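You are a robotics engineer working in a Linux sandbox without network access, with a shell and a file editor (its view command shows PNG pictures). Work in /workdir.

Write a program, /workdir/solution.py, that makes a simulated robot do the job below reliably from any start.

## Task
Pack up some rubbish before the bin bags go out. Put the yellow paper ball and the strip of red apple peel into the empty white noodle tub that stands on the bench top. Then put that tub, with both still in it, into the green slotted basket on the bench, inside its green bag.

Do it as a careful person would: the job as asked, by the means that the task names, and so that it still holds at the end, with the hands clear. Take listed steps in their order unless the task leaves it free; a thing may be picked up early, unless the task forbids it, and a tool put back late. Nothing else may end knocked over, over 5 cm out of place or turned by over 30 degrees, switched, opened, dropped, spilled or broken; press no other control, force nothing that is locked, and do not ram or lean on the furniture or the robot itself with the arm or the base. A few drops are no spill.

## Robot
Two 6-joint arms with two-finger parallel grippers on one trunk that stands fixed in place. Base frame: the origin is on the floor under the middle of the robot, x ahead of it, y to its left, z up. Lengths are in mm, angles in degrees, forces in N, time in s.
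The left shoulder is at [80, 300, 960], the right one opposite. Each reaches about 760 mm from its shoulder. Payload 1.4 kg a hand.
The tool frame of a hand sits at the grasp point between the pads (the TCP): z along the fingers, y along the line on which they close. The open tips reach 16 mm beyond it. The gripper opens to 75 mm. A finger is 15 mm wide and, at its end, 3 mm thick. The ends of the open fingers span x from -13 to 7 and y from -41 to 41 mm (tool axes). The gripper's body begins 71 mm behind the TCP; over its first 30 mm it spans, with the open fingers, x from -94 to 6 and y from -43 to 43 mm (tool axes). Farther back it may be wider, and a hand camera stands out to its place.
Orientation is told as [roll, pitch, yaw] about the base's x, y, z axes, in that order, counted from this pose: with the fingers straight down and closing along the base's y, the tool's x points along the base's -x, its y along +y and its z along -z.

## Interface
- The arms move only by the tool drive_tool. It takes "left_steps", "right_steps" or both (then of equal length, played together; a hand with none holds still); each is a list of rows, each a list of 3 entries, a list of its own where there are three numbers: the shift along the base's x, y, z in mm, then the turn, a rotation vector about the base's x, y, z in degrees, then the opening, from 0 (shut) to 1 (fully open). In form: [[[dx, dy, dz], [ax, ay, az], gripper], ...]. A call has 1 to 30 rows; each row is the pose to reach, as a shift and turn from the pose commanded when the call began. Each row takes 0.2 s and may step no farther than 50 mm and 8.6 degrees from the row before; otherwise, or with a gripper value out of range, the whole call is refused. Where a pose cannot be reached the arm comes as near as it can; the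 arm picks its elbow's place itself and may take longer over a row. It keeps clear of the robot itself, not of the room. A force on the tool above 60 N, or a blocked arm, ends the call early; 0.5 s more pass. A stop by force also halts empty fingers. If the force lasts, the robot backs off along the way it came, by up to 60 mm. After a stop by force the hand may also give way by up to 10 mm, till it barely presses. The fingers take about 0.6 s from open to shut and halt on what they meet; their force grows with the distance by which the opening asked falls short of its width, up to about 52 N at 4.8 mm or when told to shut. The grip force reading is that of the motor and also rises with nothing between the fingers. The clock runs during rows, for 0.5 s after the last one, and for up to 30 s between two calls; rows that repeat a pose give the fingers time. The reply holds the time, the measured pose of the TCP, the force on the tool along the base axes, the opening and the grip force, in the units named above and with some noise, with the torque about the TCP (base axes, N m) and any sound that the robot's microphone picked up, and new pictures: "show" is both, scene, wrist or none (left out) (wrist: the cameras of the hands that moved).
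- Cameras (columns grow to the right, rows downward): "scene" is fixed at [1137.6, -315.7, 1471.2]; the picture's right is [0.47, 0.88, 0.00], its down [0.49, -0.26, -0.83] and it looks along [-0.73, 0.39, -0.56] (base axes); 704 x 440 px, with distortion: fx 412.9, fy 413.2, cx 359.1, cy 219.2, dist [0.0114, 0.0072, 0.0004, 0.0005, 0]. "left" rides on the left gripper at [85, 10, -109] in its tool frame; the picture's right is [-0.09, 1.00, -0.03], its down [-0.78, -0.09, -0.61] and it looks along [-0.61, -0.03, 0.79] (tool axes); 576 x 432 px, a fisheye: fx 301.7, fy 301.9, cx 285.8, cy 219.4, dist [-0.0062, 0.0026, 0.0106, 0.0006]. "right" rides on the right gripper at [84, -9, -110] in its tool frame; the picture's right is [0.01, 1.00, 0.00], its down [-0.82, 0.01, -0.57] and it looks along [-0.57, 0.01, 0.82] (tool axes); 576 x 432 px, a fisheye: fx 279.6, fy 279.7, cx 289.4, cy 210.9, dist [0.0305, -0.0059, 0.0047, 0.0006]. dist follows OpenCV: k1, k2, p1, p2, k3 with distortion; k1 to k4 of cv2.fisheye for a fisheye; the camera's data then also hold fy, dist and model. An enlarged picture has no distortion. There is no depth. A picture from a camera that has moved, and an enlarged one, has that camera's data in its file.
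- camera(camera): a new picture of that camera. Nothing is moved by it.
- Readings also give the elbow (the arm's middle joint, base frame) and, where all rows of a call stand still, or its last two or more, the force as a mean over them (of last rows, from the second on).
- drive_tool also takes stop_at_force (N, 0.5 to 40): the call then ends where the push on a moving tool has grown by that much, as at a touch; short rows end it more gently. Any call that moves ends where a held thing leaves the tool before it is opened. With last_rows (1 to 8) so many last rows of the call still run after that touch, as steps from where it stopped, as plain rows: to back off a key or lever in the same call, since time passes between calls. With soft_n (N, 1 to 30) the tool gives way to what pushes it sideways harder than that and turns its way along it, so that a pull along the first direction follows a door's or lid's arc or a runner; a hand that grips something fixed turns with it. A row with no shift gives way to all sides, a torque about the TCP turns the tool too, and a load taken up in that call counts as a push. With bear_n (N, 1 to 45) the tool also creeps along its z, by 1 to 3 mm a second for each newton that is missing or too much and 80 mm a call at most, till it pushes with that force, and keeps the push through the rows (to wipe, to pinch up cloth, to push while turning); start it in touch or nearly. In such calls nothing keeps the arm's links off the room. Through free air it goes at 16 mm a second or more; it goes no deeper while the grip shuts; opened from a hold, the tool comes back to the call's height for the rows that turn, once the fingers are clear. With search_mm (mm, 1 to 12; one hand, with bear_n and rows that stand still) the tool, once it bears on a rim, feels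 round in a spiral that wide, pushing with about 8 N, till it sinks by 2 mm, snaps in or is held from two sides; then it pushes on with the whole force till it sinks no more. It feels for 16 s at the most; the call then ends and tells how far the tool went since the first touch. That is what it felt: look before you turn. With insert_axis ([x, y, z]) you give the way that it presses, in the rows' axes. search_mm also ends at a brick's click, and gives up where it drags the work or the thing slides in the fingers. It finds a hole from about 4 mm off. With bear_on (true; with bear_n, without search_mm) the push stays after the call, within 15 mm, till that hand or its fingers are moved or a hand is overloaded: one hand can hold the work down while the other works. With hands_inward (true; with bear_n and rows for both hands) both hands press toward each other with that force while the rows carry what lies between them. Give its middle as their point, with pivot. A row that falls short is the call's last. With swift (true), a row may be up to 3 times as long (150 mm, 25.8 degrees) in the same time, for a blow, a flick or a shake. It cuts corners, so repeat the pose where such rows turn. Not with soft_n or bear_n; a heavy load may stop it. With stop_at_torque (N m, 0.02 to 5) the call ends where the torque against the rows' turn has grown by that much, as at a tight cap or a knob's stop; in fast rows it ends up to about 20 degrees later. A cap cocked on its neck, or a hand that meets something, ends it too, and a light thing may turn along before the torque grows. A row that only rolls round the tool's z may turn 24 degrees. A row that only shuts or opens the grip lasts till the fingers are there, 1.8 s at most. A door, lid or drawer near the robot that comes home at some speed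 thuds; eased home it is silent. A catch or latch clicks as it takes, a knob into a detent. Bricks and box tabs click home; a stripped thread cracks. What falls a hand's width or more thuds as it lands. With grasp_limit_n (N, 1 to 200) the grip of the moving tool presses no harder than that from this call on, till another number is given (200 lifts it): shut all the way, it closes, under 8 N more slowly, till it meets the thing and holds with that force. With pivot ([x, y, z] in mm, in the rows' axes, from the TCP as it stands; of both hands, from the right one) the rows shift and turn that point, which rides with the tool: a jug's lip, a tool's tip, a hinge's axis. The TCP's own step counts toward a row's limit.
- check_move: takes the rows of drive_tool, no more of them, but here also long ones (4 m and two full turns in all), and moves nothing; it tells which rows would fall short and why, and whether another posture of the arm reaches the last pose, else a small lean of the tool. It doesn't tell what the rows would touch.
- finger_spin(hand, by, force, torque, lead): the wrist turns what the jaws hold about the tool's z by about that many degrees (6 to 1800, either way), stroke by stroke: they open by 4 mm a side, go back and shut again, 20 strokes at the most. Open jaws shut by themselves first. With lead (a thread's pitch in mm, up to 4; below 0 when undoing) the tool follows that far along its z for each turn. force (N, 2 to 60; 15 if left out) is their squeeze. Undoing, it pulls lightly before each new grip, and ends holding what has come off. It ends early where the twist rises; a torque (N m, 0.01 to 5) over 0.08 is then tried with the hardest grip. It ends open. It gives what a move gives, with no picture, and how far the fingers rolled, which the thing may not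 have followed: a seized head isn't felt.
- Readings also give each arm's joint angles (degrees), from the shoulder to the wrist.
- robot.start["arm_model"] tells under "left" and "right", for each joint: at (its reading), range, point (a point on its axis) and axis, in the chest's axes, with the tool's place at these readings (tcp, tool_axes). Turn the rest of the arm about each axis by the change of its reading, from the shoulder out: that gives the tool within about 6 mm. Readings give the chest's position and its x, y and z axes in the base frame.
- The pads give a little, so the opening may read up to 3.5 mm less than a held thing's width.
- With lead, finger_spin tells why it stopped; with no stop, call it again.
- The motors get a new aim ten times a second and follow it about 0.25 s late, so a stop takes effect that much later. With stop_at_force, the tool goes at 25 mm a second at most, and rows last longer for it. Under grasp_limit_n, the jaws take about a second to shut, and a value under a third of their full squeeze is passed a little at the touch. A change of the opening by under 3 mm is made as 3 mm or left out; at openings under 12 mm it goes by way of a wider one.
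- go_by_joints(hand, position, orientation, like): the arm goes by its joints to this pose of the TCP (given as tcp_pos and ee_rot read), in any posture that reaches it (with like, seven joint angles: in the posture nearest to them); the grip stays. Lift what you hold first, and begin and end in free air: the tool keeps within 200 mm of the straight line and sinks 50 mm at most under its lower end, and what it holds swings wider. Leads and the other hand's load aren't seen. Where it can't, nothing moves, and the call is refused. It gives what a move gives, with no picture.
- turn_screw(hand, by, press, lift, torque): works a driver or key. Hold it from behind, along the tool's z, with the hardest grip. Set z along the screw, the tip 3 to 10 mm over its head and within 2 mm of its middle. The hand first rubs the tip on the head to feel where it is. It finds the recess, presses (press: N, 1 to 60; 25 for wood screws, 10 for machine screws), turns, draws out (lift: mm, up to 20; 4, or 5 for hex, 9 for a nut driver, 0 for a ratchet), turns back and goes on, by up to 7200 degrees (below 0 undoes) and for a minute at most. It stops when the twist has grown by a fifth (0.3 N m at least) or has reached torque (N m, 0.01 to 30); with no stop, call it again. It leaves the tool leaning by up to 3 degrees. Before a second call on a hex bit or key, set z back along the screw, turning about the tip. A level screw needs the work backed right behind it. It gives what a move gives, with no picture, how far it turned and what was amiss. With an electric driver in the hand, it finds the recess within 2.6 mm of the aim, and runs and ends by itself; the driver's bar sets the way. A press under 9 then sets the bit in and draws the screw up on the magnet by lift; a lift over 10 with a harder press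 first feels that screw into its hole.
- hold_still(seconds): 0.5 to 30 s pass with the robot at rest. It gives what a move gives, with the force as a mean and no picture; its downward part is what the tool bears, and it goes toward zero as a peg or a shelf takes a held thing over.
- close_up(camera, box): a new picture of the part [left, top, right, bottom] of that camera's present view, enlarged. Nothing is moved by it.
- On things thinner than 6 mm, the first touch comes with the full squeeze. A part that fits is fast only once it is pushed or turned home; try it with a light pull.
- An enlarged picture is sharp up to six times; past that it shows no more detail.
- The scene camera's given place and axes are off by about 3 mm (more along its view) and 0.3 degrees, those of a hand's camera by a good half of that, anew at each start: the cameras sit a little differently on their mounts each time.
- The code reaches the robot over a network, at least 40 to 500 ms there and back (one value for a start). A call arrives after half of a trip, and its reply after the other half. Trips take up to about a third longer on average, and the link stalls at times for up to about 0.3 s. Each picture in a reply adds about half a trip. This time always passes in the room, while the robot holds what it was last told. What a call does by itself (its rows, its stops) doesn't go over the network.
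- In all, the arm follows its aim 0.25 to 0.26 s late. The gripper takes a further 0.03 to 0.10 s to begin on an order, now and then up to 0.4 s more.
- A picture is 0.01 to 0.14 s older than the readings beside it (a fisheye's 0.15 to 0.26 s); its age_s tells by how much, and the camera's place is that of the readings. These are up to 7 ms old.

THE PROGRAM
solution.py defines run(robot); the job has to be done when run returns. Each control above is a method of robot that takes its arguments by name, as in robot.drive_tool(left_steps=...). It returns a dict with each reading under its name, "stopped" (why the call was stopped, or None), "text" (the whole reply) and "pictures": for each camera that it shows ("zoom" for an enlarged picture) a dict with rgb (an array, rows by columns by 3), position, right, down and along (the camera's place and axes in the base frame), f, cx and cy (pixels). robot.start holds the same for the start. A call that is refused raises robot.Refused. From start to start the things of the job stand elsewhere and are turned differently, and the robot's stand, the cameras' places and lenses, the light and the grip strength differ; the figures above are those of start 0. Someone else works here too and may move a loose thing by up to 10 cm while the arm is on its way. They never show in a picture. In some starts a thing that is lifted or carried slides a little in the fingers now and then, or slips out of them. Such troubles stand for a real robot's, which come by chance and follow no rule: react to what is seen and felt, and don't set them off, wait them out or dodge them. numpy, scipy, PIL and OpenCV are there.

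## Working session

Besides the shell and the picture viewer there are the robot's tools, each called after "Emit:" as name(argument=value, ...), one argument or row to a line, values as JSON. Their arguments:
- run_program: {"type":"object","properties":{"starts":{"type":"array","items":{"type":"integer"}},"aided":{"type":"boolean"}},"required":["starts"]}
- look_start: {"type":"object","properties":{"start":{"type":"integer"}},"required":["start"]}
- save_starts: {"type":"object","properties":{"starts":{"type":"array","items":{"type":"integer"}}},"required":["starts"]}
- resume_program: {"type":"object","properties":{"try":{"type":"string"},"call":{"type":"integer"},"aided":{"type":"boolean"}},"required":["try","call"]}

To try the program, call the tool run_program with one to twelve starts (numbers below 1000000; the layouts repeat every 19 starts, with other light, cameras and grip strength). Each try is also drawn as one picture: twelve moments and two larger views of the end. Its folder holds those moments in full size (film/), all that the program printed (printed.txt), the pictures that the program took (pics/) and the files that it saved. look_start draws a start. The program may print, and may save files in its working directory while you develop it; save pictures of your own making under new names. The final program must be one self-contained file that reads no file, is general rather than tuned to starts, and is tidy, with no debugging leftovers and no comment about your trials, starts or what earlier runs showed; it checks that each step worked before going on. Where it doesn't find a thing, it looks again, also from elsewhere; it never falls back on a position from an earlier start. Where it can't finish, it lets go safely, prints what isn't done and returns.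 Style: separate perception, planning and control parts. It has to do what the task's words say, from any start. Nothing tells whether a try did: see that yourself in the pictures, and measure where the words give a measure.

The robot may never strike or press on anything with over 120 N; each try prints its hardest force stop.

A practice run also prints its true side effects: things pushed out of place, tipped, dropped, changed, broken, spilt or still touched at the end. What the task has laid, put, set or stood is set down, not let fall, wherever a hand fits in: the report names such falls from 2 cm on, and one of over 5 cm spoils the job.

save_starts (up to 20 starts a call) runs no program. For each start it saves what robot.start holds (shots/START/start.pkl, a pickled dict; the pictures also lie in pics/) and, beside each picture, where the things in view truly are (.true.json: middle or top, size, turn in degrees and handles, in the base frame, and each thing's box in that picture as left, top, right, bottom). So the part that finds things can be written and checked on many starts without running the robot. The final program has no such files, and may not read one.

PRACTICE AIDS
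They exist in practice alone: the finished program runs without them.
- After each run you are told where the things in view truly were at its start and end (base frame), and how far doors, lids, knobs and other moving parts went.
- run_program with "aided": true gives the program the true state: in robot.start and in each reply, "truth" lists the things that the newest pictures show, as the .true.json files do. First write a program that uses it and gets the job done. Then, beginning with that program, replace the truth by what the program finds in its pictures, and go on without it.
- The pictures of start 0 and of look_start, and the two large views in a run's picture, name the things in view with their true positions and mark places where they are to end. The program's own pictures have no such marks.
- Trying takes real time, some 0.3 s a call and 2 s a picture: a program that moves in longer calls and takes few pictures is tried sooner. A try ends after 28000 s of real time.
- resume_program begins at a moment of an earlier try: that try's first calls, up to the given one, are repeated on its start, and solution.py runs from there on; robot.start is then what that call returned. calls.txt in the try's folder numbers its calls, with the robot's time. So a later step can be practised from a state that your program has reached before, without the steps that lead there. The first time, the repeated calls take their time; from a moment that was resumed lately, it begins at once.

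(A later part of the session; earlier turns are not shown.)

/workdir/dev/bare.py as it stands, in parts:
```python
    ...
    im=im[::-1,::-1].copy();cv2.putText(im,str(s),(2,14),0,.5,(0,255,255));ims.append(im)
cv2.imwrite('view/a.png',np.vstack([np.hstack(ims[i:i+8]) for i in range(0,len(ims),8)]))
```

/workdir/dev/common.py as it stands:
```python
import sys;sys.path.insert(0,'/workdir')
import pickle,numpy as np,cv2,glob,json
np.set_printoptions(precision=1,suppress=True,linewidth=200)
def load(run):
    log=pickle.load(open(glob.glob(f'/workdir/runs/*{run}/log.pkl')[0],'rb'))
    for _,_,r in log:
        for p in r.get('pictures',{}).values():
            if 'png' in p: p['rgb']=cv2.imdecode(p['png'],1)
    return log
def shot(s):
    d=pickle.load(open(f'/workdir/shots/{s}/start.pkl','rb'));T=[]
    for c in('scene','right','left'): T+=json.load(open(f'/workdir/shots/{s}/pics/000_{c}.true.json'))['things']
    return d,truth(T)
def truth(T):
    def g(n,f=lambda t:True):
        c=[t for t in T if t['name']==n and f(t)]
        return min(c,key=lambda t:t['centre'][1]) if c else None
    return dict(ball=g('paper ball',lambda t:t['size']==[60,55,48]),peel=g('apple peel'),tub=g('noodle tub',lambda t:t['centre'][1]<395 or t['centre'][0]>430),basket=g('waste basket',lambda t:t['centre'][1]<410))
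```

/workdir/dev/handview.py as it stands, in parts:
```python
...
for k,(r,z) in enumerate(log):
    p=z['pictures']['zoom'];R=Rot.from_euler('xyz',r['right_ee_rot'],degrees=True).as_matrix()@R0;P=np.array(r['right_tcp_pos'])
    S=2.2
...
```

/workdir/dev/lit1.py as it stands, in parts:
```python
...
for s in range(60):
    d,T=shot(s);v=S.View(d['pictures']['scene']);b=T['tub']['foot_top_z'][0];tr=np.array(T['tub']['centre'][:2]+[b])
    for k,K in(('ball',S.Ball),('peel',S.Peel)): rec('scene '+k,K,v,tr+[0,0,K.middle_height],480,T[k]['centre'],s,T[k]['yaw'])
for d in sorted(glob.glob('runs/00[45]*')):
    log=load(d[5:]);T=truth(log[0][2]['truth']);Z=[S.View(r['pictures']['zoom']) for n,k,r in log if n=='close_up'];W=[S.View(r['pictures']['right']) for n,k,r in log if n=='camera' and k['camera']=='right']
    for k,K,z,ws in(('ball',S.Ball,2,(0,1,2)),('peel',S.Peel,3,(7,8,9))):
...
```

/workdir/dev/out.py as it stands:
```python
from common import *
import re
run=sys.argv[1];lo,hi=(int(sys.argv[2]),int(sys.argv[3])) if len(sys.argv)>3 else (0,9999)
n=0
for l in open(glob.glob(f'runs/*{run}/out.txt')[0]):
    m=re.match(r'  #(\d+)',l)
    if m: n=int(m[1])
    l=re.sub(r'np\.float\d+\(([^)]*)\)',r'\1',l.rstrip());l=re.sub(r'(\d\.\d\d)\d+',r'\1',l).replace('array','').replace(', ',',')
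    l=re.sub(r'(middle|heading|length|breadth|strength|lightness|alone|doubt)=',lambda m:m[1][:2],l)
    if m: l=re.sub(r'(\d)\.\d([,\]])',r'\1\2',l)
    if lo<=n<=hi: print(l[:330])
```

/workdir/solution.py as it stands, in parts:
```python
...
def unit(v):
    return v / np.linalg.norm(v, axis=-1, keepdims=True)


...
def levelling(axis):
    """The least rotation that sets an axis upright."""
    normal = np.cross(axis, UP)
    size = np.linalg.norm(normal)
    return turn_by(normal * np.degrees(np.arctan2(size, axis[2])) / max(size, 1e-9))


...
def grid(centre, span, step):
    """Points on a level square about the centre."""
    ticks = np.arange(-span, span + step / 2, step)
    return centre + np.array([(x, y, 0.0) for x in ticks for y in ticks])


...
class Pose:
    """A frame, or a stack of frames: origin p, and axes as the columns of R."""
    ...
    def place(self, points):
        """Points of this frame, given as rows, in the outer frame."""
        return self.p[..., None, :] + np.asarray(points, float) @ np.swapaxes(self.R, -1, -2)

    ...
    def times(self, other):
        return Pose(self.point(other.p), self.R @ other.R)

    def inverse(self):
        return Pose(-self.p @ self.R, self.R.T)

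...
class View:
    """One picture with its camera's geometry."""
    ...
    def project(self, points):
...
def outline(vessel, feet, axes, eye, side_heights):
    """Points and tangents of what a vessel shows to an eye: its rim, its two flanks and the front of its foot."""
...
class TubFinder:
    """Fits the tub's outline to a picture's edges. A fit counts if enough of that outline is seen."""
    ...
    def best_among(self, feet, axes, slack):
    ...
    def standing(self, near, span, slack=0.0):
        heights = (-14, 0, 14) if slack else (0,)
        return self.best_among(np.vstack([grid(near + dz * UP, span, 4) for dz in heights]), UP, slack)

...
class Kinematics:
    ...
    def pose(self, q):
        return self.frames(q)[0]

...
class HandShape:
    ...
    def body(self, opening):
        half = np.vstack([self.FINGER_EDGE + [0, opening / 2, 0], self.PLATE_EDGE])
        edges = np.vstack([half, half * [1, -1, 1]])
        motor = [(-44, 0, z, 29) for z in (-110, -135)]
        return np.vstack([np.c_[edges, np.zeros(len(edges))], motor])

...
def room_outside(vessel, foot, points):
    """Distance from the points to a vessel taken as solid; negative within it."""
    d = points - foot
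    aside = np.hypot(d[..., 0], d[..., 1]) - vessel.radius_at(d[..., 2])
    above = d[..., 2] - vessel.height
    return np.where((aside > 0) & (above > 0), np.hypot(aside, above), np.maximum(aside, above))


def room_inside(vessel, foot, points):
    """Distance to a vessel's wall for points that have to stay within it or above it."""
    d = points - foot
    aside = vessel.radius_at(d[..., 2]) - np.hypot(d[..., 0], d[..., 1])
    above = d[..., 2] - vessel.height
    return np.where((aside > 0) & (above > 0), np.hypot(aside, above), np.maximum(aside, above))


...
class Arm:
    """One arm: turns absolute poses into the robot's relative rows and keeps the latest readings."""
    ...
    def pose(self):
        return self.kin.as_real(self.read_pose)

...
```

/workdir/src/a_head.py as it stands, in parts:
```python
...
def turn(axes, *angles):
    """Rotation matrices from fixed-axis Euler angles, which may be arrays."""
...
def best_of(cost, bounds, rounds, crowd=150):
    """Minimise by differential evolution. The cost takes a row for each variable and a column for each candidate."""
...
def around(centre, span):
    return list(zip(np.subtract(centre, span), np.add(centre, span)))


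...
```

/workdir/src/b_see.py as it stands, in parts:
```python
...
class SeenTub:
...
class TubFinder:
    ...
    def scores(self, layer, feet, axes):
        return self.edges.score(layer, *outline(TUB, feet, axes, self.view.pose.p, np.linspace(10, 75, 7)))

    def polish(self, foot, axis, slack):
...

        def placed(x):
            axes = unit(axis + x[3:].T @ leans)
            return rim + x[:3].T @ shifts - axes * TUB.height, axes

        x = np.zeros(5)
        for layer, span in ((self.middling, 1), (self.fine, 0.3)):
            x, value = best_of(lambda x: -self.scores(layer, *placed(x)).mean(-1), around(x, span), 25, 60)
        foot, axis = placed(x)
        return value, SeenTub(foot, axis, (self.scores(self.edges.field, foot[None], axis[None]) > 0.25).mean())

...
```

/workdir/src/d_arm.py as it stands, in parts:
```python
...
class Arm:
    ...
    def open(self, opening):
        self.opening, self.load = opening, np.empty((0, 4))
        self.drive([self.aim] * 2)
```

View /workdir/runs/008_start64/film.png

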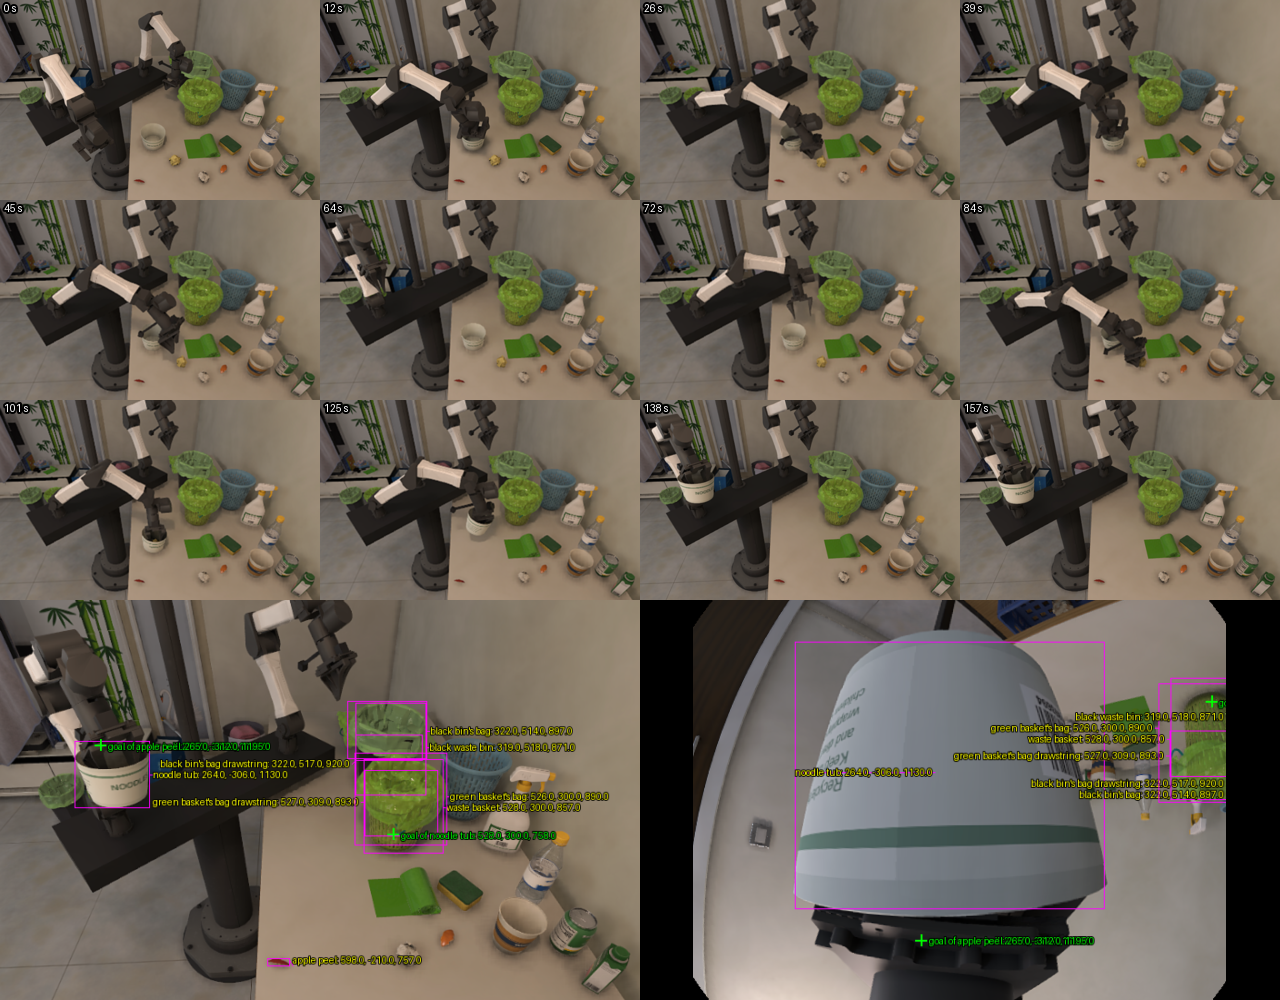

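```bash
cd /workdir && cat > dev/pics.py <<'E'
# pics.py run call-index... -> view/a.png ; no indices: list picture calls
from common import *
ims=[];log=None
for a in sys.argv[1:]:
    if 'start' in a: log=load(a);run=a;continue
    n,k,r=log[int(a)]
    im=list(r['pictures'].values())[0]['rgb'][...,::-1];s=min(576/im.shape[1],432/im.shape[0]);im=cv2.resize(im,None,fx=s,fy=s)
    im=np.pad((255*(im/255.)**0.75).astype(np.uint8),((0,432-im.shape[0]),(0,576-im.shape[1]),(0,0)));cv2.putText(im,f'{run} #{a}',(4,14),0,0.5,(0,255,255),1);ims.append(im)
if not ims: print([(i,k.get('camera') if n=='camera' else 'z') for i,(n,k,r) in enumerate(log) if n in('camera','close_up')]);sys.exit()
c=min(3,len(ims)) if len(ims)!=4 else 2
while len(ims)%c: ims.append(0*ims[0])
im=np.vstack([np.hstack(ims[i:i+c]) for i in range(0,len(ims),c)])
if len(ims)>4: im=cv2.resize(im,None,fx=.8,fy=.8,interpolation=cv2.INTER_AREA)
cv2.imwrite('view/a.png',im)
E
python dev/out.py 008_start64 52 66; python dev/out.py 008_start62 | grep -v '#'|cut -c1-200; python dev/out.py 008_start63 | grep -v '#'|cut -c1-200;  python dev/lit1.py | tail -7; python dev/pics.py 008_start62
```

```text
  #53 t83.9 r n2 d[0,0,0] p[648,-20,773] r[-1,-42,31] F[-5,-1,1] w47.4 g5.1
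  #54 t86.8 r n8 d[-30,-20,106] p[616,-39,865] r[-1,-42,31] F[4,1,-1] w42.8 g6.5
release [ 20.4  -0.3  32.1 -70.6  41.5  -0.4] 12.33
  #55 t91.2 r n17 d[-111,15,5] p[505,-25,885] r[-2,-42,-34] F[-4,-4,1] w42.8 g6.6
sight right [487.8  -7.1 751.5] [-1.  -4.  57.1] 0.51
   foot [485.5 -16.6 750.8] skew [-2.3 -0.1  0.1]
release [ 20.4  -0.3  32.1 -70.6  41.5  -0.4] 12.33
  #57 t95.0 r n11 d[-2,-8,-106] p[510,-26,790] r[3,-40,-39] F[4,5,4] w39.1 g7.3
release lag [ 4.9  5.9 11. ]
  #58 t100.8 r n2 d[0,0,0] p[511,-26,790] r[3,-40,-39] F[-2,-1,4] w42.0 g0.1
  #59 t102.7 r n7 d[2,-1,117] p[503,-34,878] r[0,-39,-37] F[5,4,-1] w42.2 g0.1
  #60 t106.6 r n16 d[-33,12,26] p[473,-25,909] r[-27,-13,45] F[9,9,0] w42.3 g0.1
  #61 t110.2 r n15 d[16,53,-1] p[488,27,907] r[-21,11,121] F[4,5,1] w42.3 g0.1
sight right [486.9  46.5 742.1] [-2.4  0.2 57.2] 0.56
   foot [479.9  47.1 742.4] skew [-2.1  2.4  0.1]
  #63 t115.3 r n18 d[-12,-7,-30] p[474,21,885] r[5,-19,29] F[1,2,1] w42.7 g0.1
  #64 t119.5 r n18 d[56,24,9] p[532,48,900] r[24,16,-53] F[-1,-0,1] w42.7 g0.1
sight right [510.7  16.4 730. ] [ 6.8  1.2 56.9] 0.54
   foot [531.2  19.9 728.1] skew [-0.9 -4.5  0. ]
  #66 t124.8 r n19 d[-49,-23,-22] p[484,24,875] r[4,-19,36] F[7,4,1] w42.8 g0.0
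survey [411.3 118.6 760.1] [519.8 341.2 760. ]
sight right [398.9 105.7 767. ] [ 5.1  2.8 57. ] 0.81
   foot [414.2 114.3 764. ] skew [ 2.9 -5.1  0. ]
in tub {}
bench 764.32
locate Patch(mi([587.7,-15.8,788.3]),he165.47,le53.02,br47.70,hue=87.10,st0.45,li-0.08,al1.0,do0.00)
grasp [ 0.1 34.3  0.1] 3.73
sight the yellow paper ball [Patch(mi([573.4,-20.7,788. ]),he-152.77,le52.02,br45.20,hue=94.89,st0.39,li-0.17,al1.0,do0.09)]
sight the yellow paper ball [Patch(mi([567.9,-22.1,788. ]),he-151.29,le51.32,br44.29,hue=96.43,st0.38,li-0.21,al0.87,do0.66)]
sight the yellow paper ball [Patch(mi([560.2,-24.7,788. ]),he-149.13,le47.54,br42.92,hue=98.17,st0.37,li-0.33,al0.75,do1.96)]
in tool [ 4.8  1.7 -0.2]
release [ 9.8  8.6 45.7 19.7 30.7  8. ] 18.51
sight right [410.4 112.7 763.9] [-3.4  1.2 57.2] 0.47
TROUBLE the tub isn't where it was
survey [413.8 118.2 764.3] [526.2 337.5 764.3]
sight right [408.3 113.6 764.4] [ 5.2  0.6 57.1] 0.8
   foot [423.4 115.4 765.5] skew [  3.5 -10.3   0.1]
in tub {<class '<run_path>.Ball'>: ([419.6,133.3,793.5])}
bench 765.97
locate Patch(mi([480.7,  4.8,772. ]),he111.51,le44.68,br11.19,hue=-2.56,st0.75,li-1.05,al1.0,do0.18)
grasp [69.4 33.1 -6.5] 13.75
sight the apple peel [Patch(mi([486.9, -4.9,771.5]),he107.96,le31.12,br11.40,hue=3.86,st0.68,li-1.14,al1.0,do0.00)]
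sight the apple peel [Patch(mi([480.3, -8. ,771.5]),he108.36,le24.87,br10.66,hue=6.24,st0.68,li-1.20,al1.0,do0.03)]
touch 6 [-0.2  0.5 -2.2]
touch 12 [-0.4  0.6 -2.5]
sight the apple peel [Patch(mi([473.6, -7.6,768. ]),he107.91,le19.03,br9.88,hue=5.69,st0.52,li-1.42,al0.83,do1.36)]
in tool [-1.   6.6 14.9]
release [ 11.8 -28.9  11.9  -3.9  30.  -17.3] 1.23
sight right [428.5 118.9 761.4] [-9.1  0.3 56.6] 0.6
   foot [405.2 119.7 766. ] skew [ 3.8 -1.2 -0.2]
release [ 10.6 -29.7  12.7  -5.   27.5 -16.5] 1.19
release lag [-1.6  2.1  0.4]
sight right [402.9 120.5 765.2] [ 5.7  3.  56.9] 0.84
   foot [420.6 129.8 764.5] skew [ 6.8 -7.  -0. ]
in tub {<class '<run_path>.Ball'>: ([412.6,149. ,792.5]),<class '<run_path>.Peel'>: ([460.3,131.3,774.5])}
survey [416.2 126.1 766. ] [522.5 338.  766. ]
sight left [404.6 129.9 766.7] [ 0.8 -1.4 57.3] 0.6
   foot [407.  125.7 765.8] skew [-1.4 -0.8  0. ]
sight left [408.3 123.3 766. ] [-1.5  2.1 57.2] 0.93
   foot [405.2 127.4 766.5] skew [0.7 0.7 0. ]
grasp lag [ 0.8  0.9 -1.2] 1.86e-08
held [-1.7  0.3  3.4] [ 0.8 -0.6 -0. ] 0.91
held [-0.4  0.1  0.4] [ 0.2 -0.4  0.1] 0.93
basket [522.5 338.  766. ] [523.  336.8 766. ]
end [ -7.2   3.   82.9   2.3  -8.4 -20. ] 40.44
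end lag [ 0.4  0.7 -0.8]
survey [492.2  69.2 768.7] [572.8 328.2 760. ]
sight right [502.2  68.  767.4] [-2.   1.4 57.2] 0.66
   foot [496.7  71.8 765. ] skew [1.4 2.  0. ]
in tub {}
bench 766.61
locate Patch(mi([ 675.7,-171.6, 790.6]),he164.21,le51.57,br46.93,hue=75.90,st0.51,li-0.12,al1.0,do0.48)
grasp [ 0.  34.  -0.1] 3.61
sight the yellow paper ball [Patch(mi([ 659.3,-175.4, 789. ]),he-167.78,le47.08,br43.07,hue=81.98,st0.37,li-0.11,al1.0,do0.03)]
sight the yellow paper ball [Patch(mi([ 659. ,-176.3, 789. ]),he-167.37,le45.90,br42.08,hue=83.06,st0.36,li-0.19,al0.95,do0.12)]
sight the yellow paper ball [Patch(mi([ 657.3,-177.3, 789. ]),he-167.19,le44.17,br40.17,hue=85.46,st0.34,li-0.44,al0.75,do0.47)]
in tool [2.1 0.3 1. ]
release [17.7  6.6 34.1 38.5 36.1  6.5] 7.96
sight right [495.6  74.9 764.3] [ 1.2 -1.3 57.3] 0.56
   foot [498.3  71.9 764.9] skew [ 0.1  0.9 -0. ]
release [17.7  5.8 34.2 36.7 35.9  5.5] 9.09
release lag [ 5.1  3.  11.8]
sight right [501.5  77.3 768.4] [-2.6  5.  57. ] 0.79
   foot [493.9  92.  763.7] skew [5.2 3.5 0. ]
in tub {<class '<run_path>.Ball'>: ([490.1,113.9,791.7])}
locate Patch(mi([610.5,-97.7,772.6]),he148.76,le33.66,br10.99,hue=49.76,st0.89,li-1.09,al1.0,do1.67)
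grasp [-49.5  31.4   1.9] 5.80
sight the apple peel [Patch(mi([600.7,-93.2,769.7]),he149.72,le28.16,br10.29,hue=40.64,st0.63,li-1.01,al1.0,do0.00)]
sight the apple peel [Patch(mi([603.8,-95.5,769.7]),he149.78,le22.17,br10.04,hue=39.08,st0.60,li-0.98,al1.0,do0.40)]
touch 6 [-2.1 -1.   2.1]
sight the apple peel [Patch(mi([603.5,-95.8,771.5]),he149.45,le16.51,br9.28,hue=34.12,st0.48,li-1.20,al0.91,do2.49)]
in tool [-1.7  1.5 14.1]
TROUBLE the right arm was stopped: stopped in row 2 (right hand): the held thing left the tool; the commanded pose is now the measured one
survey [490.9  85.2 766.6] [579.2 319.2 766.6]
sight right [494.6  90.6 762.1] [ 0.9  2.2 57.3] 0.71
   foot [497.1  96.9 760.9] skew [7.4 2.6 0.1]
in tub {<class '<run_path>.Ball'>: ([493.2,119.7,788.9])}
bench 764.39
locate Patch(mi([ 624.5,-103. , 770.4]),he163.53,le34.63,br9.20,hue=39.74,st0.56,li-0.80,al1.0,do0.00)
grasp [-34.6  30.9   1.1] 4.75
sight the apple peel [Patch(mi([618.7,-96.3,766.9]),he161.25,le26.92,br8.81,hue=38.82,st0.55,li-0.85,al1.0,do0.00)]
sight the apple peel [Patch(mi([617.6,-99.1,766.9]),he160.28,le21.03,br8.09,hue=36.86,st0.54,li-0.87,al1.0,do0.68)]
touch 6 [1.7 1.  5.6]
sight the apple peel [Patch(mi([608.7,-99.9,772.2]),he159.75,le14.48,br6.43,hue=37.72,st0.49,li-1.42,al0.87,do3.75)]
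in tool [ 7.7 -5.1  8.5]
release [  2.6 -25.   11.3   0.6  32.9 -14.5] 0.85
sight right [494.1  94.4 769.3] [ 2.6 -4.7 57.1] 0.69
   foot [500.3  83.3 768. ] skew [ 2.7 -0.   0.2]
release [  2.2 -25.4  11.3   1.4  31.4 -13.9] 0.92
release lag [1.7 2.7 4.6]
sight right [499.  103.8 755.2] [ 5.6  4.5 56.8] 0.9
   foot [516.2 117.5 756.9] skew [ 7.2 -5.7  0.3]
sight right [520.3 115.2 750.9] [-5.4  5.2 56.8] 0.81
   foot [504.1 130.7 745.5] skew [12.4 -0.3 -0.3]
in tub {<class '<run_path>.Ball'>: ([496.1,145.7,773.5]),<class '<run_path>.Peel'>: ([543.8,127.3,755.5])}
survey [489.1  98.2 764.4] [576.8 322.2 764.4]
sight left [498.7  84.3 768.8] [-2.2  2.1 57.2] 1.0
   foot [492.3  90.5 768.8] skew [2.1 2.2 0. ]
sight left [492.8  89.5 770.5] [-0.5 -0.3 57.3] 0.96
   foot [491.8  89.  769.9] skew [ 1.8  2.7 -0. ]
grasp lag [-2.1  1.6 -0.4] 9.48e-09
held [ 6.8 -1.4 -3.3] [-5.3 -0.8 -0.2] 0.8
held [-4.2 -1.7  1.5] [4.1 3.5 1.2] 0.84
basket [576.8 322.2 764.4] [579.  320.  764.4]
end [ -0.4   3.9  76.6  -1.2  -9.7 -20.6] 37.01
end lag [ 0.3 -0.8 -0.2]
false scene peel 41 [871.2 150.4 769. ] [ 12.8  10.5   6.1  44.4  26.9 -52.3  50. ] 0.3
false scene peel 43 [760.1 107.1 771. ] [ 10.1  56.7  15.1  56.4  72.5 -36.3  50. ] 0.1
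false scene peel 45 [827.5 111.8 757. ] [  8.9  47.4  20.7  46.1  45.1 -42.3  95.8] 2.2
false scene ball 49 [801.1 267.2 786. ] [  8.6  79.8  34.3  83.   46.8 -35.2  75. ] 0.3
false scene peel 50 [859.7 110.6 773. ] [  9.3  57.2  12.9  45.8  25.9 -55.3  83.3] 0.1
false scene peel 52 [ 667.3 -571.5  765. ] [  12.3   18.1   12.5   -7.2   23.4 -174.4   37.5] 0.5
false scene peel 55 [902.7 159.9 765. ] [  9.3  15.2   6.   32.4  27.7 -44.4  50. ] 0.4
[(4, 'scene'), (5, 'z'), (6, 'z'), (8, 'right'), (9, 'scene'), (10, 'z'), (12, 'right'), (14, 'right'), (16, 'right'), (20, 'right'), (23, 'scene'), (24, 'z'), (25, 'z'), (27, 'right'), (28, 'scene'), (29, 'z'), (31, 'right'), (33, 'right'), (36, 'right'), (40, 'right'), (45, 'right'), (47, 'scene'), (48, 'z'), (49, 'z'), (51, 'left'), (53, 'left'), (57, 'left'), (60, 'left'), (61, 'z'), (66, 'left'), (68, 'z')]Traceback (most recent call last):
  File "/workdir/dev/lit1.py", line 22, in <module>
    t=S.TubFinder(Z[1],tr).standing(tr,30);g=Z[1].at_height(Z[1].project(t.middle),b+59.5)-[0,0,59.5]-tr
                                                                         ^^^^^^^^
AttributeError: 'SeenTub' object has no attribute 'middle'
```

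```bash
cd /workdir && cat > dev/fitv.py <<'E'
# overlay tub fit on wrist pictures: fitv.py run idx... 
from common import *
import solution as S
ims=[]
for a in sys.argv[1:]:
    if 'start' in a: log=load(a);run=a;continue
    n,k,r=log[int(a)];v=S.View(list(r['pictures'].values())[0]);T=truth(r['truth'])['tub'] if 'truth' in r else None
    near=np.array(T['centre'][:2]+[T['foot_top_z'][0]])
    f=S.TubFinder(v,near).standing(near,36,7);print(run,a,f.foot+f.axis*85-near-[0,0,85],f.axis*57.3,round(f.share,2))
    im=(255*(v.rgb[...,::-1]/255.)**0.75).astype(np.uint8).copy()
    o=S.outline(S.TUB,f.foot[None],f.axis[None],v.pose.p,np.linspace(10,75,7))
    for p in v.project(o[0][0]): cv2.circle(im,tuple(np.rint(p).astype(int)),1,(0,0,255),-1)
    cv2.putText(im,f'{run} #{a}',(4,424),0,0.5,(0,255,255),1);ims.append(im)
c=min(3,len(ims))
while len(ims)%c: ims.append(0*ims[0])
cv2.imwrite('view/a.png',np.vstack([np.hstack(ims[i:i+c]) for i in range(0,len(ims),c)]))
E
python dev/fitv.py 008_start64 56 8 008_start63 20 008_start62 20 008_start61 20 42; sed -i '/t.middle\|find_bag/d' dev/lit1.py; python dev/lit1.py | tail -7
```

```text
008_start64 56 [1.4 1.6 0.4] [ 0.2 -2.3 57.3] 0.51
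008_start64 8 [-4.2  7.   5.8] [-3.   5.3 57. ] 0.83
008_start63 20 [ 4.8  4.  -1.8] [-1.3  0.2 57.3] 0.56
008_start62 20 [-2.3 -6.2  0.4] [ 1.8  4.1 57.1] 0.47
008_start61 20 [ 8.4 -6.5 -6.1] [ 1.4  3.6 57.2] 0.73
008_start61 42 [10.2 -5.1 -8.7] [ 4.3  0.8 57.1] 0.8
doubt len br hue str light alone err head
scene ball [[0, 47, 42, 70, 28, -63, 96, 1, -86], [0, 52, 46, 79, 37, -3, 100, 6, 18], [7, 56, 52, 95, 54, 19, 100, 16, 86]]
scene peel [[0, 24, 7, 1, 28, -94, 79, 1, -5], [0, 35, 11, 18, 44, -73, 100, 6, 0], [4, 43, 13, 38, 63, -51, 100, 12, 8]]
zoom ball [[0, 53, 45, 75, 36, -35, 100, 4, -6], [0, 54, 46, 83, 40, -13, 100, 7, 37], [1, 56, 49, 88, 63, 2, 100, 16, 66]]
wrist ball [[0, 41, 36, 79, 30, -91, 12, 5, -42], [0, 49, 44, 89, 37, -22, 88, 11, 0], [3, 66, 62, 96, 48, -1, 100, 42, 89]]
zoom peel [[0, 35, 9, 1, 51, -122, 79, 1, -2], [0, 42, 10, 37, 72, -116, 100, 7, -1], [0, 46, 11, 44, 101, -90, 100, 11, 1]]
wrist peel [[0, 23, 10, 0, 60, -214, 54, 3, -4], [0, 34, 11, 41, 68, -128, 92, 7, -1], [2, 38, 12, 51, 90, -90, 100, 16, 4]]
```

View /workdir/view/a.png

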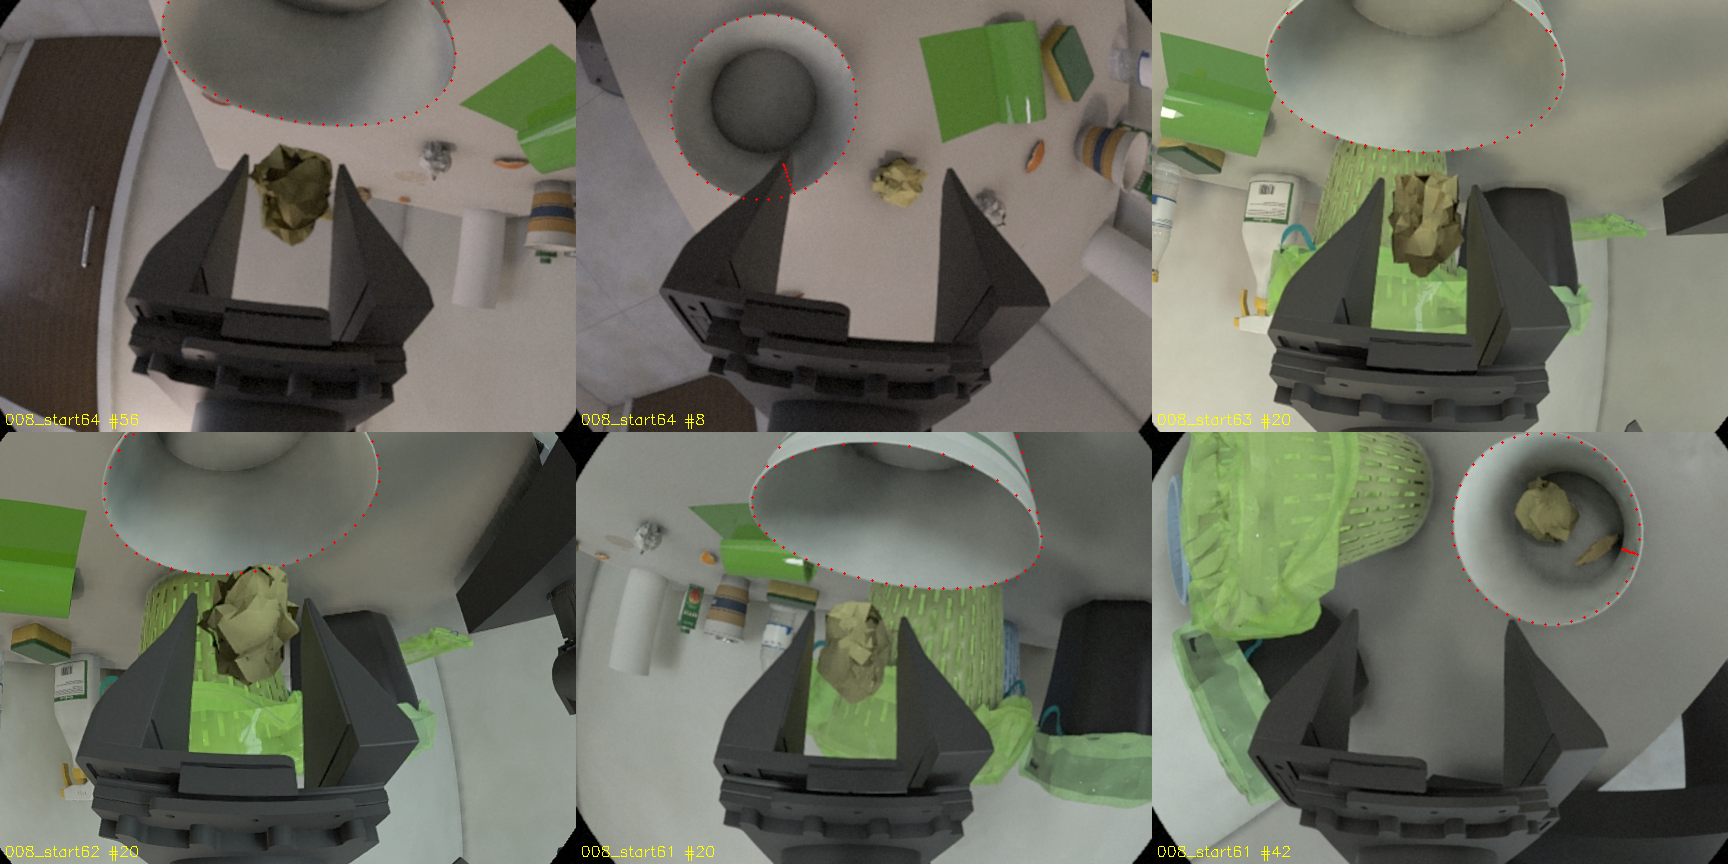

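```bash
cd /workdir && cat > dev/jam.py <<'E'
from common import *
import solution as S
ims=[]
def last_read(log,i):
    while 'right_tcp_pos' not in log[i][2]: i-=1
    return log[i][2]
for a in sys.argv[1:]:
    if 'start' in a: log=load(a);run=a;continue
    i=int(a);n,k,r=log[i];v=S.View(list(r['pictures'].values())[0]);T=truth(r['truth'])['tub'];rd=last_read(log,i)
    class Rb: start=log[0][2]
    A=S.Arm(Rb,'right');A.reading=rd
    near=np.array(T['centre'])-[0,0,42]
    F=S.TubFinder(v,near)
    best=None
    for ax in [S.unit(np.array([x,y,1.])) for x in(-.2,0,.2) for y in(-.2,0,.2)] if T['tilt']>5 else [S.UP]:
        f=F.best_among(np.vstack([S.grid(np.array(T['centre'])-42*ax+[0,0,dz],20,3) for dz in(-12,-6,0,6,12)]),ax,7)
        if best is None or f.share>best.share: best=f
    f=best
    P=S.Pose(f.foot,S.levelling(f.axis).T).inverse().times(A.pose)
    b=A.plan.shape.body(A.width);rm=S.room_inside(S.TUB,np.zeros(3),P.place(b[:,:3]))-b[:,3];o=np.argsort(rm)[:4]
    c=A.plan.shape.camera;rc=(S.room_outside(S.TUB,np.zeros(3),P.place(c[:,:3]))-c[:,3])
    print(run,a,'tilt',T['tilt'],'share',round(f.share,2),'tcp',P.p,'lean',round(np.degrees(np.arccos(-P.R[2,2]))),'w',A.width,'room',rm[o],b[o,:3].round().tolist(),'cam',rc.min().round(1),'F',rd['right_wrist_force'])
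    im=(255*(v.rgb[...,::-1]/255.)**0.75).astype(np.uint8).copy()
    o=S.outline(S.TUB,f.foot[None],f.axis[None],v.pose.p,np.linspace(10,75,7))
    for p in v.project(o[0][0]): cv2.circle(im,tuple(np.rint(p).astype(int)),2,(0,0,255),-1)
    for p in v.project(A.pose.place(b[:,:3])): cv2.circle(im,tuple(np.rint(p).astype(int)),1,(0,255,0),-1)
    cv2.putText(im,f'{run} #{a}',(4,424),0,0.5,(0,255,255),1);ims.append(im)
c=min(3,len(ims))
while len(ims)%c: ims.append(0*ims[0])
cv2.imwrite('view/a.png',np.vstack([np.hstack(ims[i:i+c]) for i in range(0,len(ims),c)]))
E
python dev/jam.py 008_start64 62 005_start9 24 005_start1 24; python dev/out.py 008_start63 19 42 | cut -c1-220
```

```text
008_start64 62 tilt 57 share 0.74 tcp [-2.8 -4.5 49.9] lean 38 w 42.3 room [-49.7 -47.7 -44.1 -42.6] [[-94.0, 46.0, -54.0], [-83.0, 45.0, -51.0], [-94.0, 46.0, -61.0], [-73.0, 45.0, -48.0]] cam 54.6 F [4.9, 5.5, 1.0]
005_start9 24 tilt 1 share 0.77 tcp [11.5 -2.9 30.5] lean 28 w 39.1 room [-1.8 -0.6  0.6  3.4] [[7.0, -45.0, -58.0], [7.0, -45.0, -48.0], [7.0, -45.0, -68.0], [-46.0, -37.0, -33.0]] cam 35.7 F [0.4, -0.3, 0.9]
005_start1 24 tilt 0 share 0.96 tcp [ 6.1 14.4 49. ] lean 38 w 38.6 room [ 8.8  8.9 14.  14.2] [[7.0, 44.0, -58.0], [7.0, 44.0, -48.0], [7.0, -44.0, -58.0], [7.0, 44.0, -68.0]] cam 41.4 F [-0.1, -0.7, 1.2]
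  #19 t34.8 r n16 d[-139,277,-6] p[492,93,897] r[0,-39,79] F[0,-0,1] w40.7 g8.8
sight right [495.6  74.9 764.3] [ 1.2 -1.3 57.3] 0.56
   foot [498.3  71.9 764.9] skew [ 0.1  0.9 -0. ]
release [17.7  5.8 34.2 36.7 35.9  5.5] 9.09
  #21 t38.6 r n11 d[4,-4,-101] p[502,95,808] r[3,-37,74] F[4,2,5] w40.5 g7.8
release lag [ 5.1  3.  11.8]
  #22 t39.9 r n2 d[0,0,0] p[502,96,809] r[3,-37,74] F[-2,-2,3] w49.5 g0.0
  #23 t41.9 r n7 d[2,2,108] p[497,92,894] r[3,-39,75] F[-2,-0,0] w50.6 g1.0
  #24 t46.1 r n17 d[-22,36,27] p[476,126,933] r[-27,10,136] F[-5,-7,0] w74.5 g0.0
sight right [501.5  77.3 768.4] [-2.6  5.  57. ] 0.79
   foot [493.9  92.  763.7] skew [5.2 3.5 0. ]
in tub {<class '<run_path>.Ball'>: ([490.1,113.9,791.7])}
locate Patch(mi([610.5,-97.7,772.6]),he148.76,le33.66,br10.99,hue=49.76,st0.89,li-1.09,al1.0,do1.67)
grasp [-49.5  31.4   1.9] 5.80
  #28 t51.4 r n16 d[50,-128,-11] p[523,3,917] r[-28,-16,60] F[3,3,1] w42.1 g0.0
  #29 t55.0 r n15 d[55,-87,-42] p[577,-83,875] r[-1,-36,-28] F[-6,-3,-0] w42.1 g0.1
sight the apple peel [Patch(mi([600.7,-93.2,769.7]),he149.72,le28.16,br10.29,hue=40.64,st0.63,li-1.01,al1.0,do0.00)]
  #31 t57.0 r n5 d[3,-1,-55] p[583,-85,822] r[-1,-35,-27] F[4,2,1] w42.1 g0.1
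sight the apple peel [Patch(mi([603.8,-95.5,769.7]),he149.78,le22.17,br10.04,hue=39.08,st0.60,li-0.98,al1.0,do0.40)]
  #33 t59.5 r n8 d[13,-7,-49] p[595,-93,782] r[-1,-35,-27] F[-6,-2,3] w42.1 g0.6
touch 6 [-2.1 -1.   2.1]
sight the apple peel [Patch(mi([603.5,-95.8,771.5]),he149.45,le16.51,br9.28,hue=34.12,st0.48,li-1.20,al0.91,do2.49)]
in tool [-1.7  1.5 14.1]
  #35 t63.5 r n2 d[0,0,0] p[598,-91,784] r[-1,-35,-27] F[1,0,0] w0.0 g45.9 stopped in row 2 (right hand): the held thing left the tool; the commanded pose is now the measured one
TROUBLE the right arm was stopped: stopped in row 2 (right hand): the held thing left the tool; the commanded pose is now the measured one
  #36 t64.5 r n2 d[0,0,0] p[598,-91,784] r[-1,-35,-27] F[0,1,1] w0.0 g45.8
  #37 t67.0 r n9 d[-0,0,130] p[598,-92,902] r[3,-39,-29] F[4,3,-1] w0.0 g46.0
  #38 t71.1 r n17 d[-323,-209,203] p[277,-298,1117] r[0,-35,-0] F[1,1,3] w0.0 g45.9
survey [490.9  85.2 766.6] [579.2 319.2 766.6]
  #42 t78.8 r n26 d[188,438,-197] p[464,137,924] r[-26,16,138] F[-6,-10,-1] w75.0 g0.1
sight right [494.6  90.6 762.1] [ 0.9  2.2 57.3] 0.71
   foot [497.1  96.9 760.9] skew [7.4 2.6 0.1]
in tub {<class '<run_path>.Ball'>: ([493.2,119.7,788.9])}
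bench 764.39
locate Patch(mi([ 624.5,-103. , 770.4]),he163.53,le34.63,br9.20,hue=39.74,st0.56,li-0.80,al1.0,do0.00)
grasp [-34.6  30.9   1.1] 4.75
```

View /workdir/view/a.png

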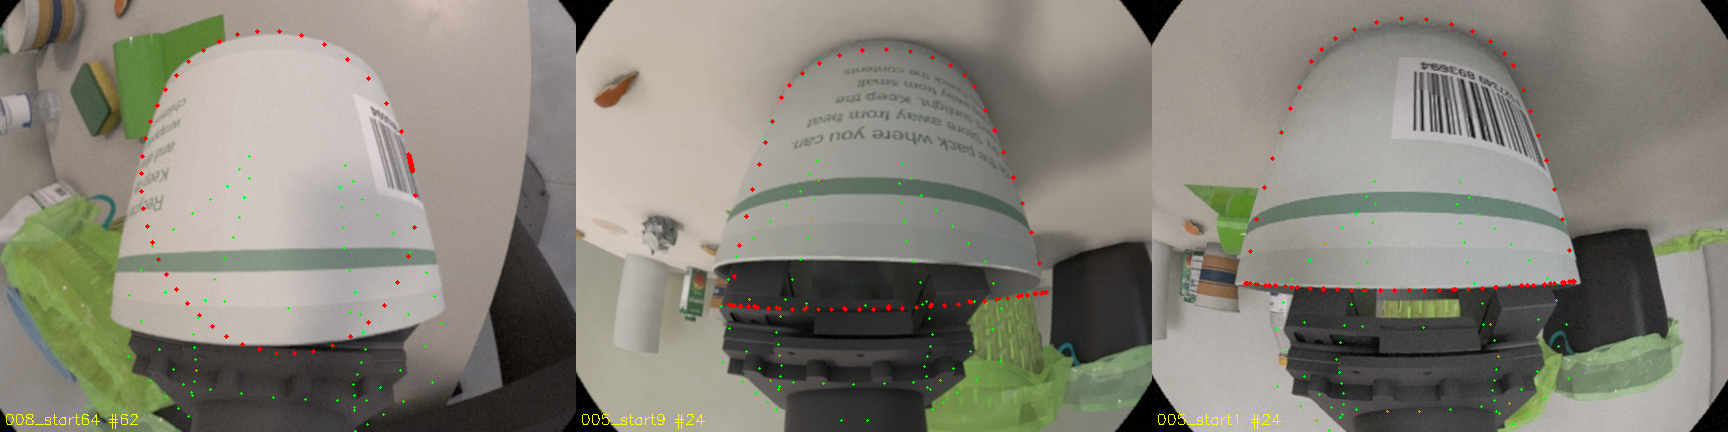

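```bash
cd /workdir && python - <<'E'
s=open('dev/jam.py').read()
i=s.index('    best=None');j=s.index('    P=S.Pose')
s=s[:i]+'''    def placed(x):
        ax=A.pose.R@S.turn('yx',x[3],x[4])@np.array([0,0,-1.])
        return A.pose.place(x[:3].T)-ax*85,ax
    def cost(x,layer):
        ft,ax=placed(x);sc=F.scores(layer,ft,ax);return -np.c_[sc[:,15:30],sc[:,44:]].mean(-1)
    x,val=S.best_of(lambda x:cost(x,F.rough),[(-60,0),(-20,20),(-70,-15),(-10,60),(-25,25)],150,400)
    x,val=S.best_of(lambda x:cost(x,F.fine),S.around(x,4),60,100);print(x,val)
    ft,ax=placed(x[:,None]);f=S.SeenTub(ft[0],ax[0],-val)
'''+s[j:]
open('dev/jam.py','w').write(s)
E
python dev/jam.py 008_start64 62 005_start9 24 005_start1 24 005_start7 24 005_start10 24 005_start13 24
```

```text
[-23.5  -2.3 -49.4  34.6   9. ] -0.6038601002587588
008_start64 62 tilt 57 share 0.6 tcp [-12.5   3.1  31.8] lean 36 w 42.3 room [2.9 3.8 4.2 4.3] [[7.0, 46.0, -58.0], [7.0, 46.0, -48.0], [7.0, 46.0, -68.0], [7.0, -46.0, -68.0]] cam 32.3 F [4.9, 5.5, 1.0]
[ -9.4   7.  -34.3  21.2  -3.2] -0.46319330743437503
005_start9 24 tilt 1 share 0.46 tcp [ 8.7 -4.1 50.1] lean 21 w 39.1 room [11.2 11.3 11.4 14.2] [[7.0, -40.0, -39.0], [-39.0, -33.0, -25.0], [7.0, -45.0, -48.0], [-33.0, -29.0, -16.0]] cam 59.0 F [0.4, -0.3, 0.9]
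[ -3.6  -4.5 -32.5  31.4   0.5] -0.48891363855905084
005_start1 24 tilt 0 share 0.49 tcp [ 4.9 13.8 55.4] lean 31 w 38.6 room [12.5 14.1 15.2 16.1] [[7.0, 44.0, -48.0], [-33.0, 29.0, -16.0], [7.0, 40.0, -39.0], [-39.0, 33.0, -25.0]] cam 51.7 F [-0.1, -0.7, 1.2]
[ -6.    3.8 -29.2  15.5  -7.6] -0.4684282882408481
005_start7 24 tilt 0 share 0.47 tcp [ 5.2  5.9 56. ] lean 17 w 38.2 room [14.8 15.6 17.1 17.1] [[-46.0, 36.0, -33.0], [-39.0, -32.0, -25.0], [-33.0, -29.0, -16.0], [-39.0, 32.0, -25.0]] cam 60.7 F [-0.2, -0.5, 3.3]
[-13.1  -0.3 -33.8  16.3   0.2] -0.5259148862090689
005_start10 24 tilt 0 share 0.53 tcp [-2.4 -2.  48.9] lean 16 w 46.0 room [11.2 11.2 12.7 13.1] [[7.0, 48.0, -48.0], [7.0, -48.0, -48.0], [7.0, 44.0, -39.0], [7.0, -44.0, -39.0]] cam 62.3 F [-11.2, -6.2, 1.5]
[-14.6  -3.2 -37.4  17.5  -0.4] -0.5105196137934223
005_start13 24 tilt 0 share 0.51 tcp [-3.7  1.4 44.9] lean 18 w 45.7 room [ 5.8  9.4  9.5 11.3] [[7.0, 48.0, -48.0], [-46.0, 40.0, -33.0], [7.0, 43.0, -39.0], [7.0, -48.0, -48.0]] cam 57.9 F [-3.6, -3.6, 0.5]
```

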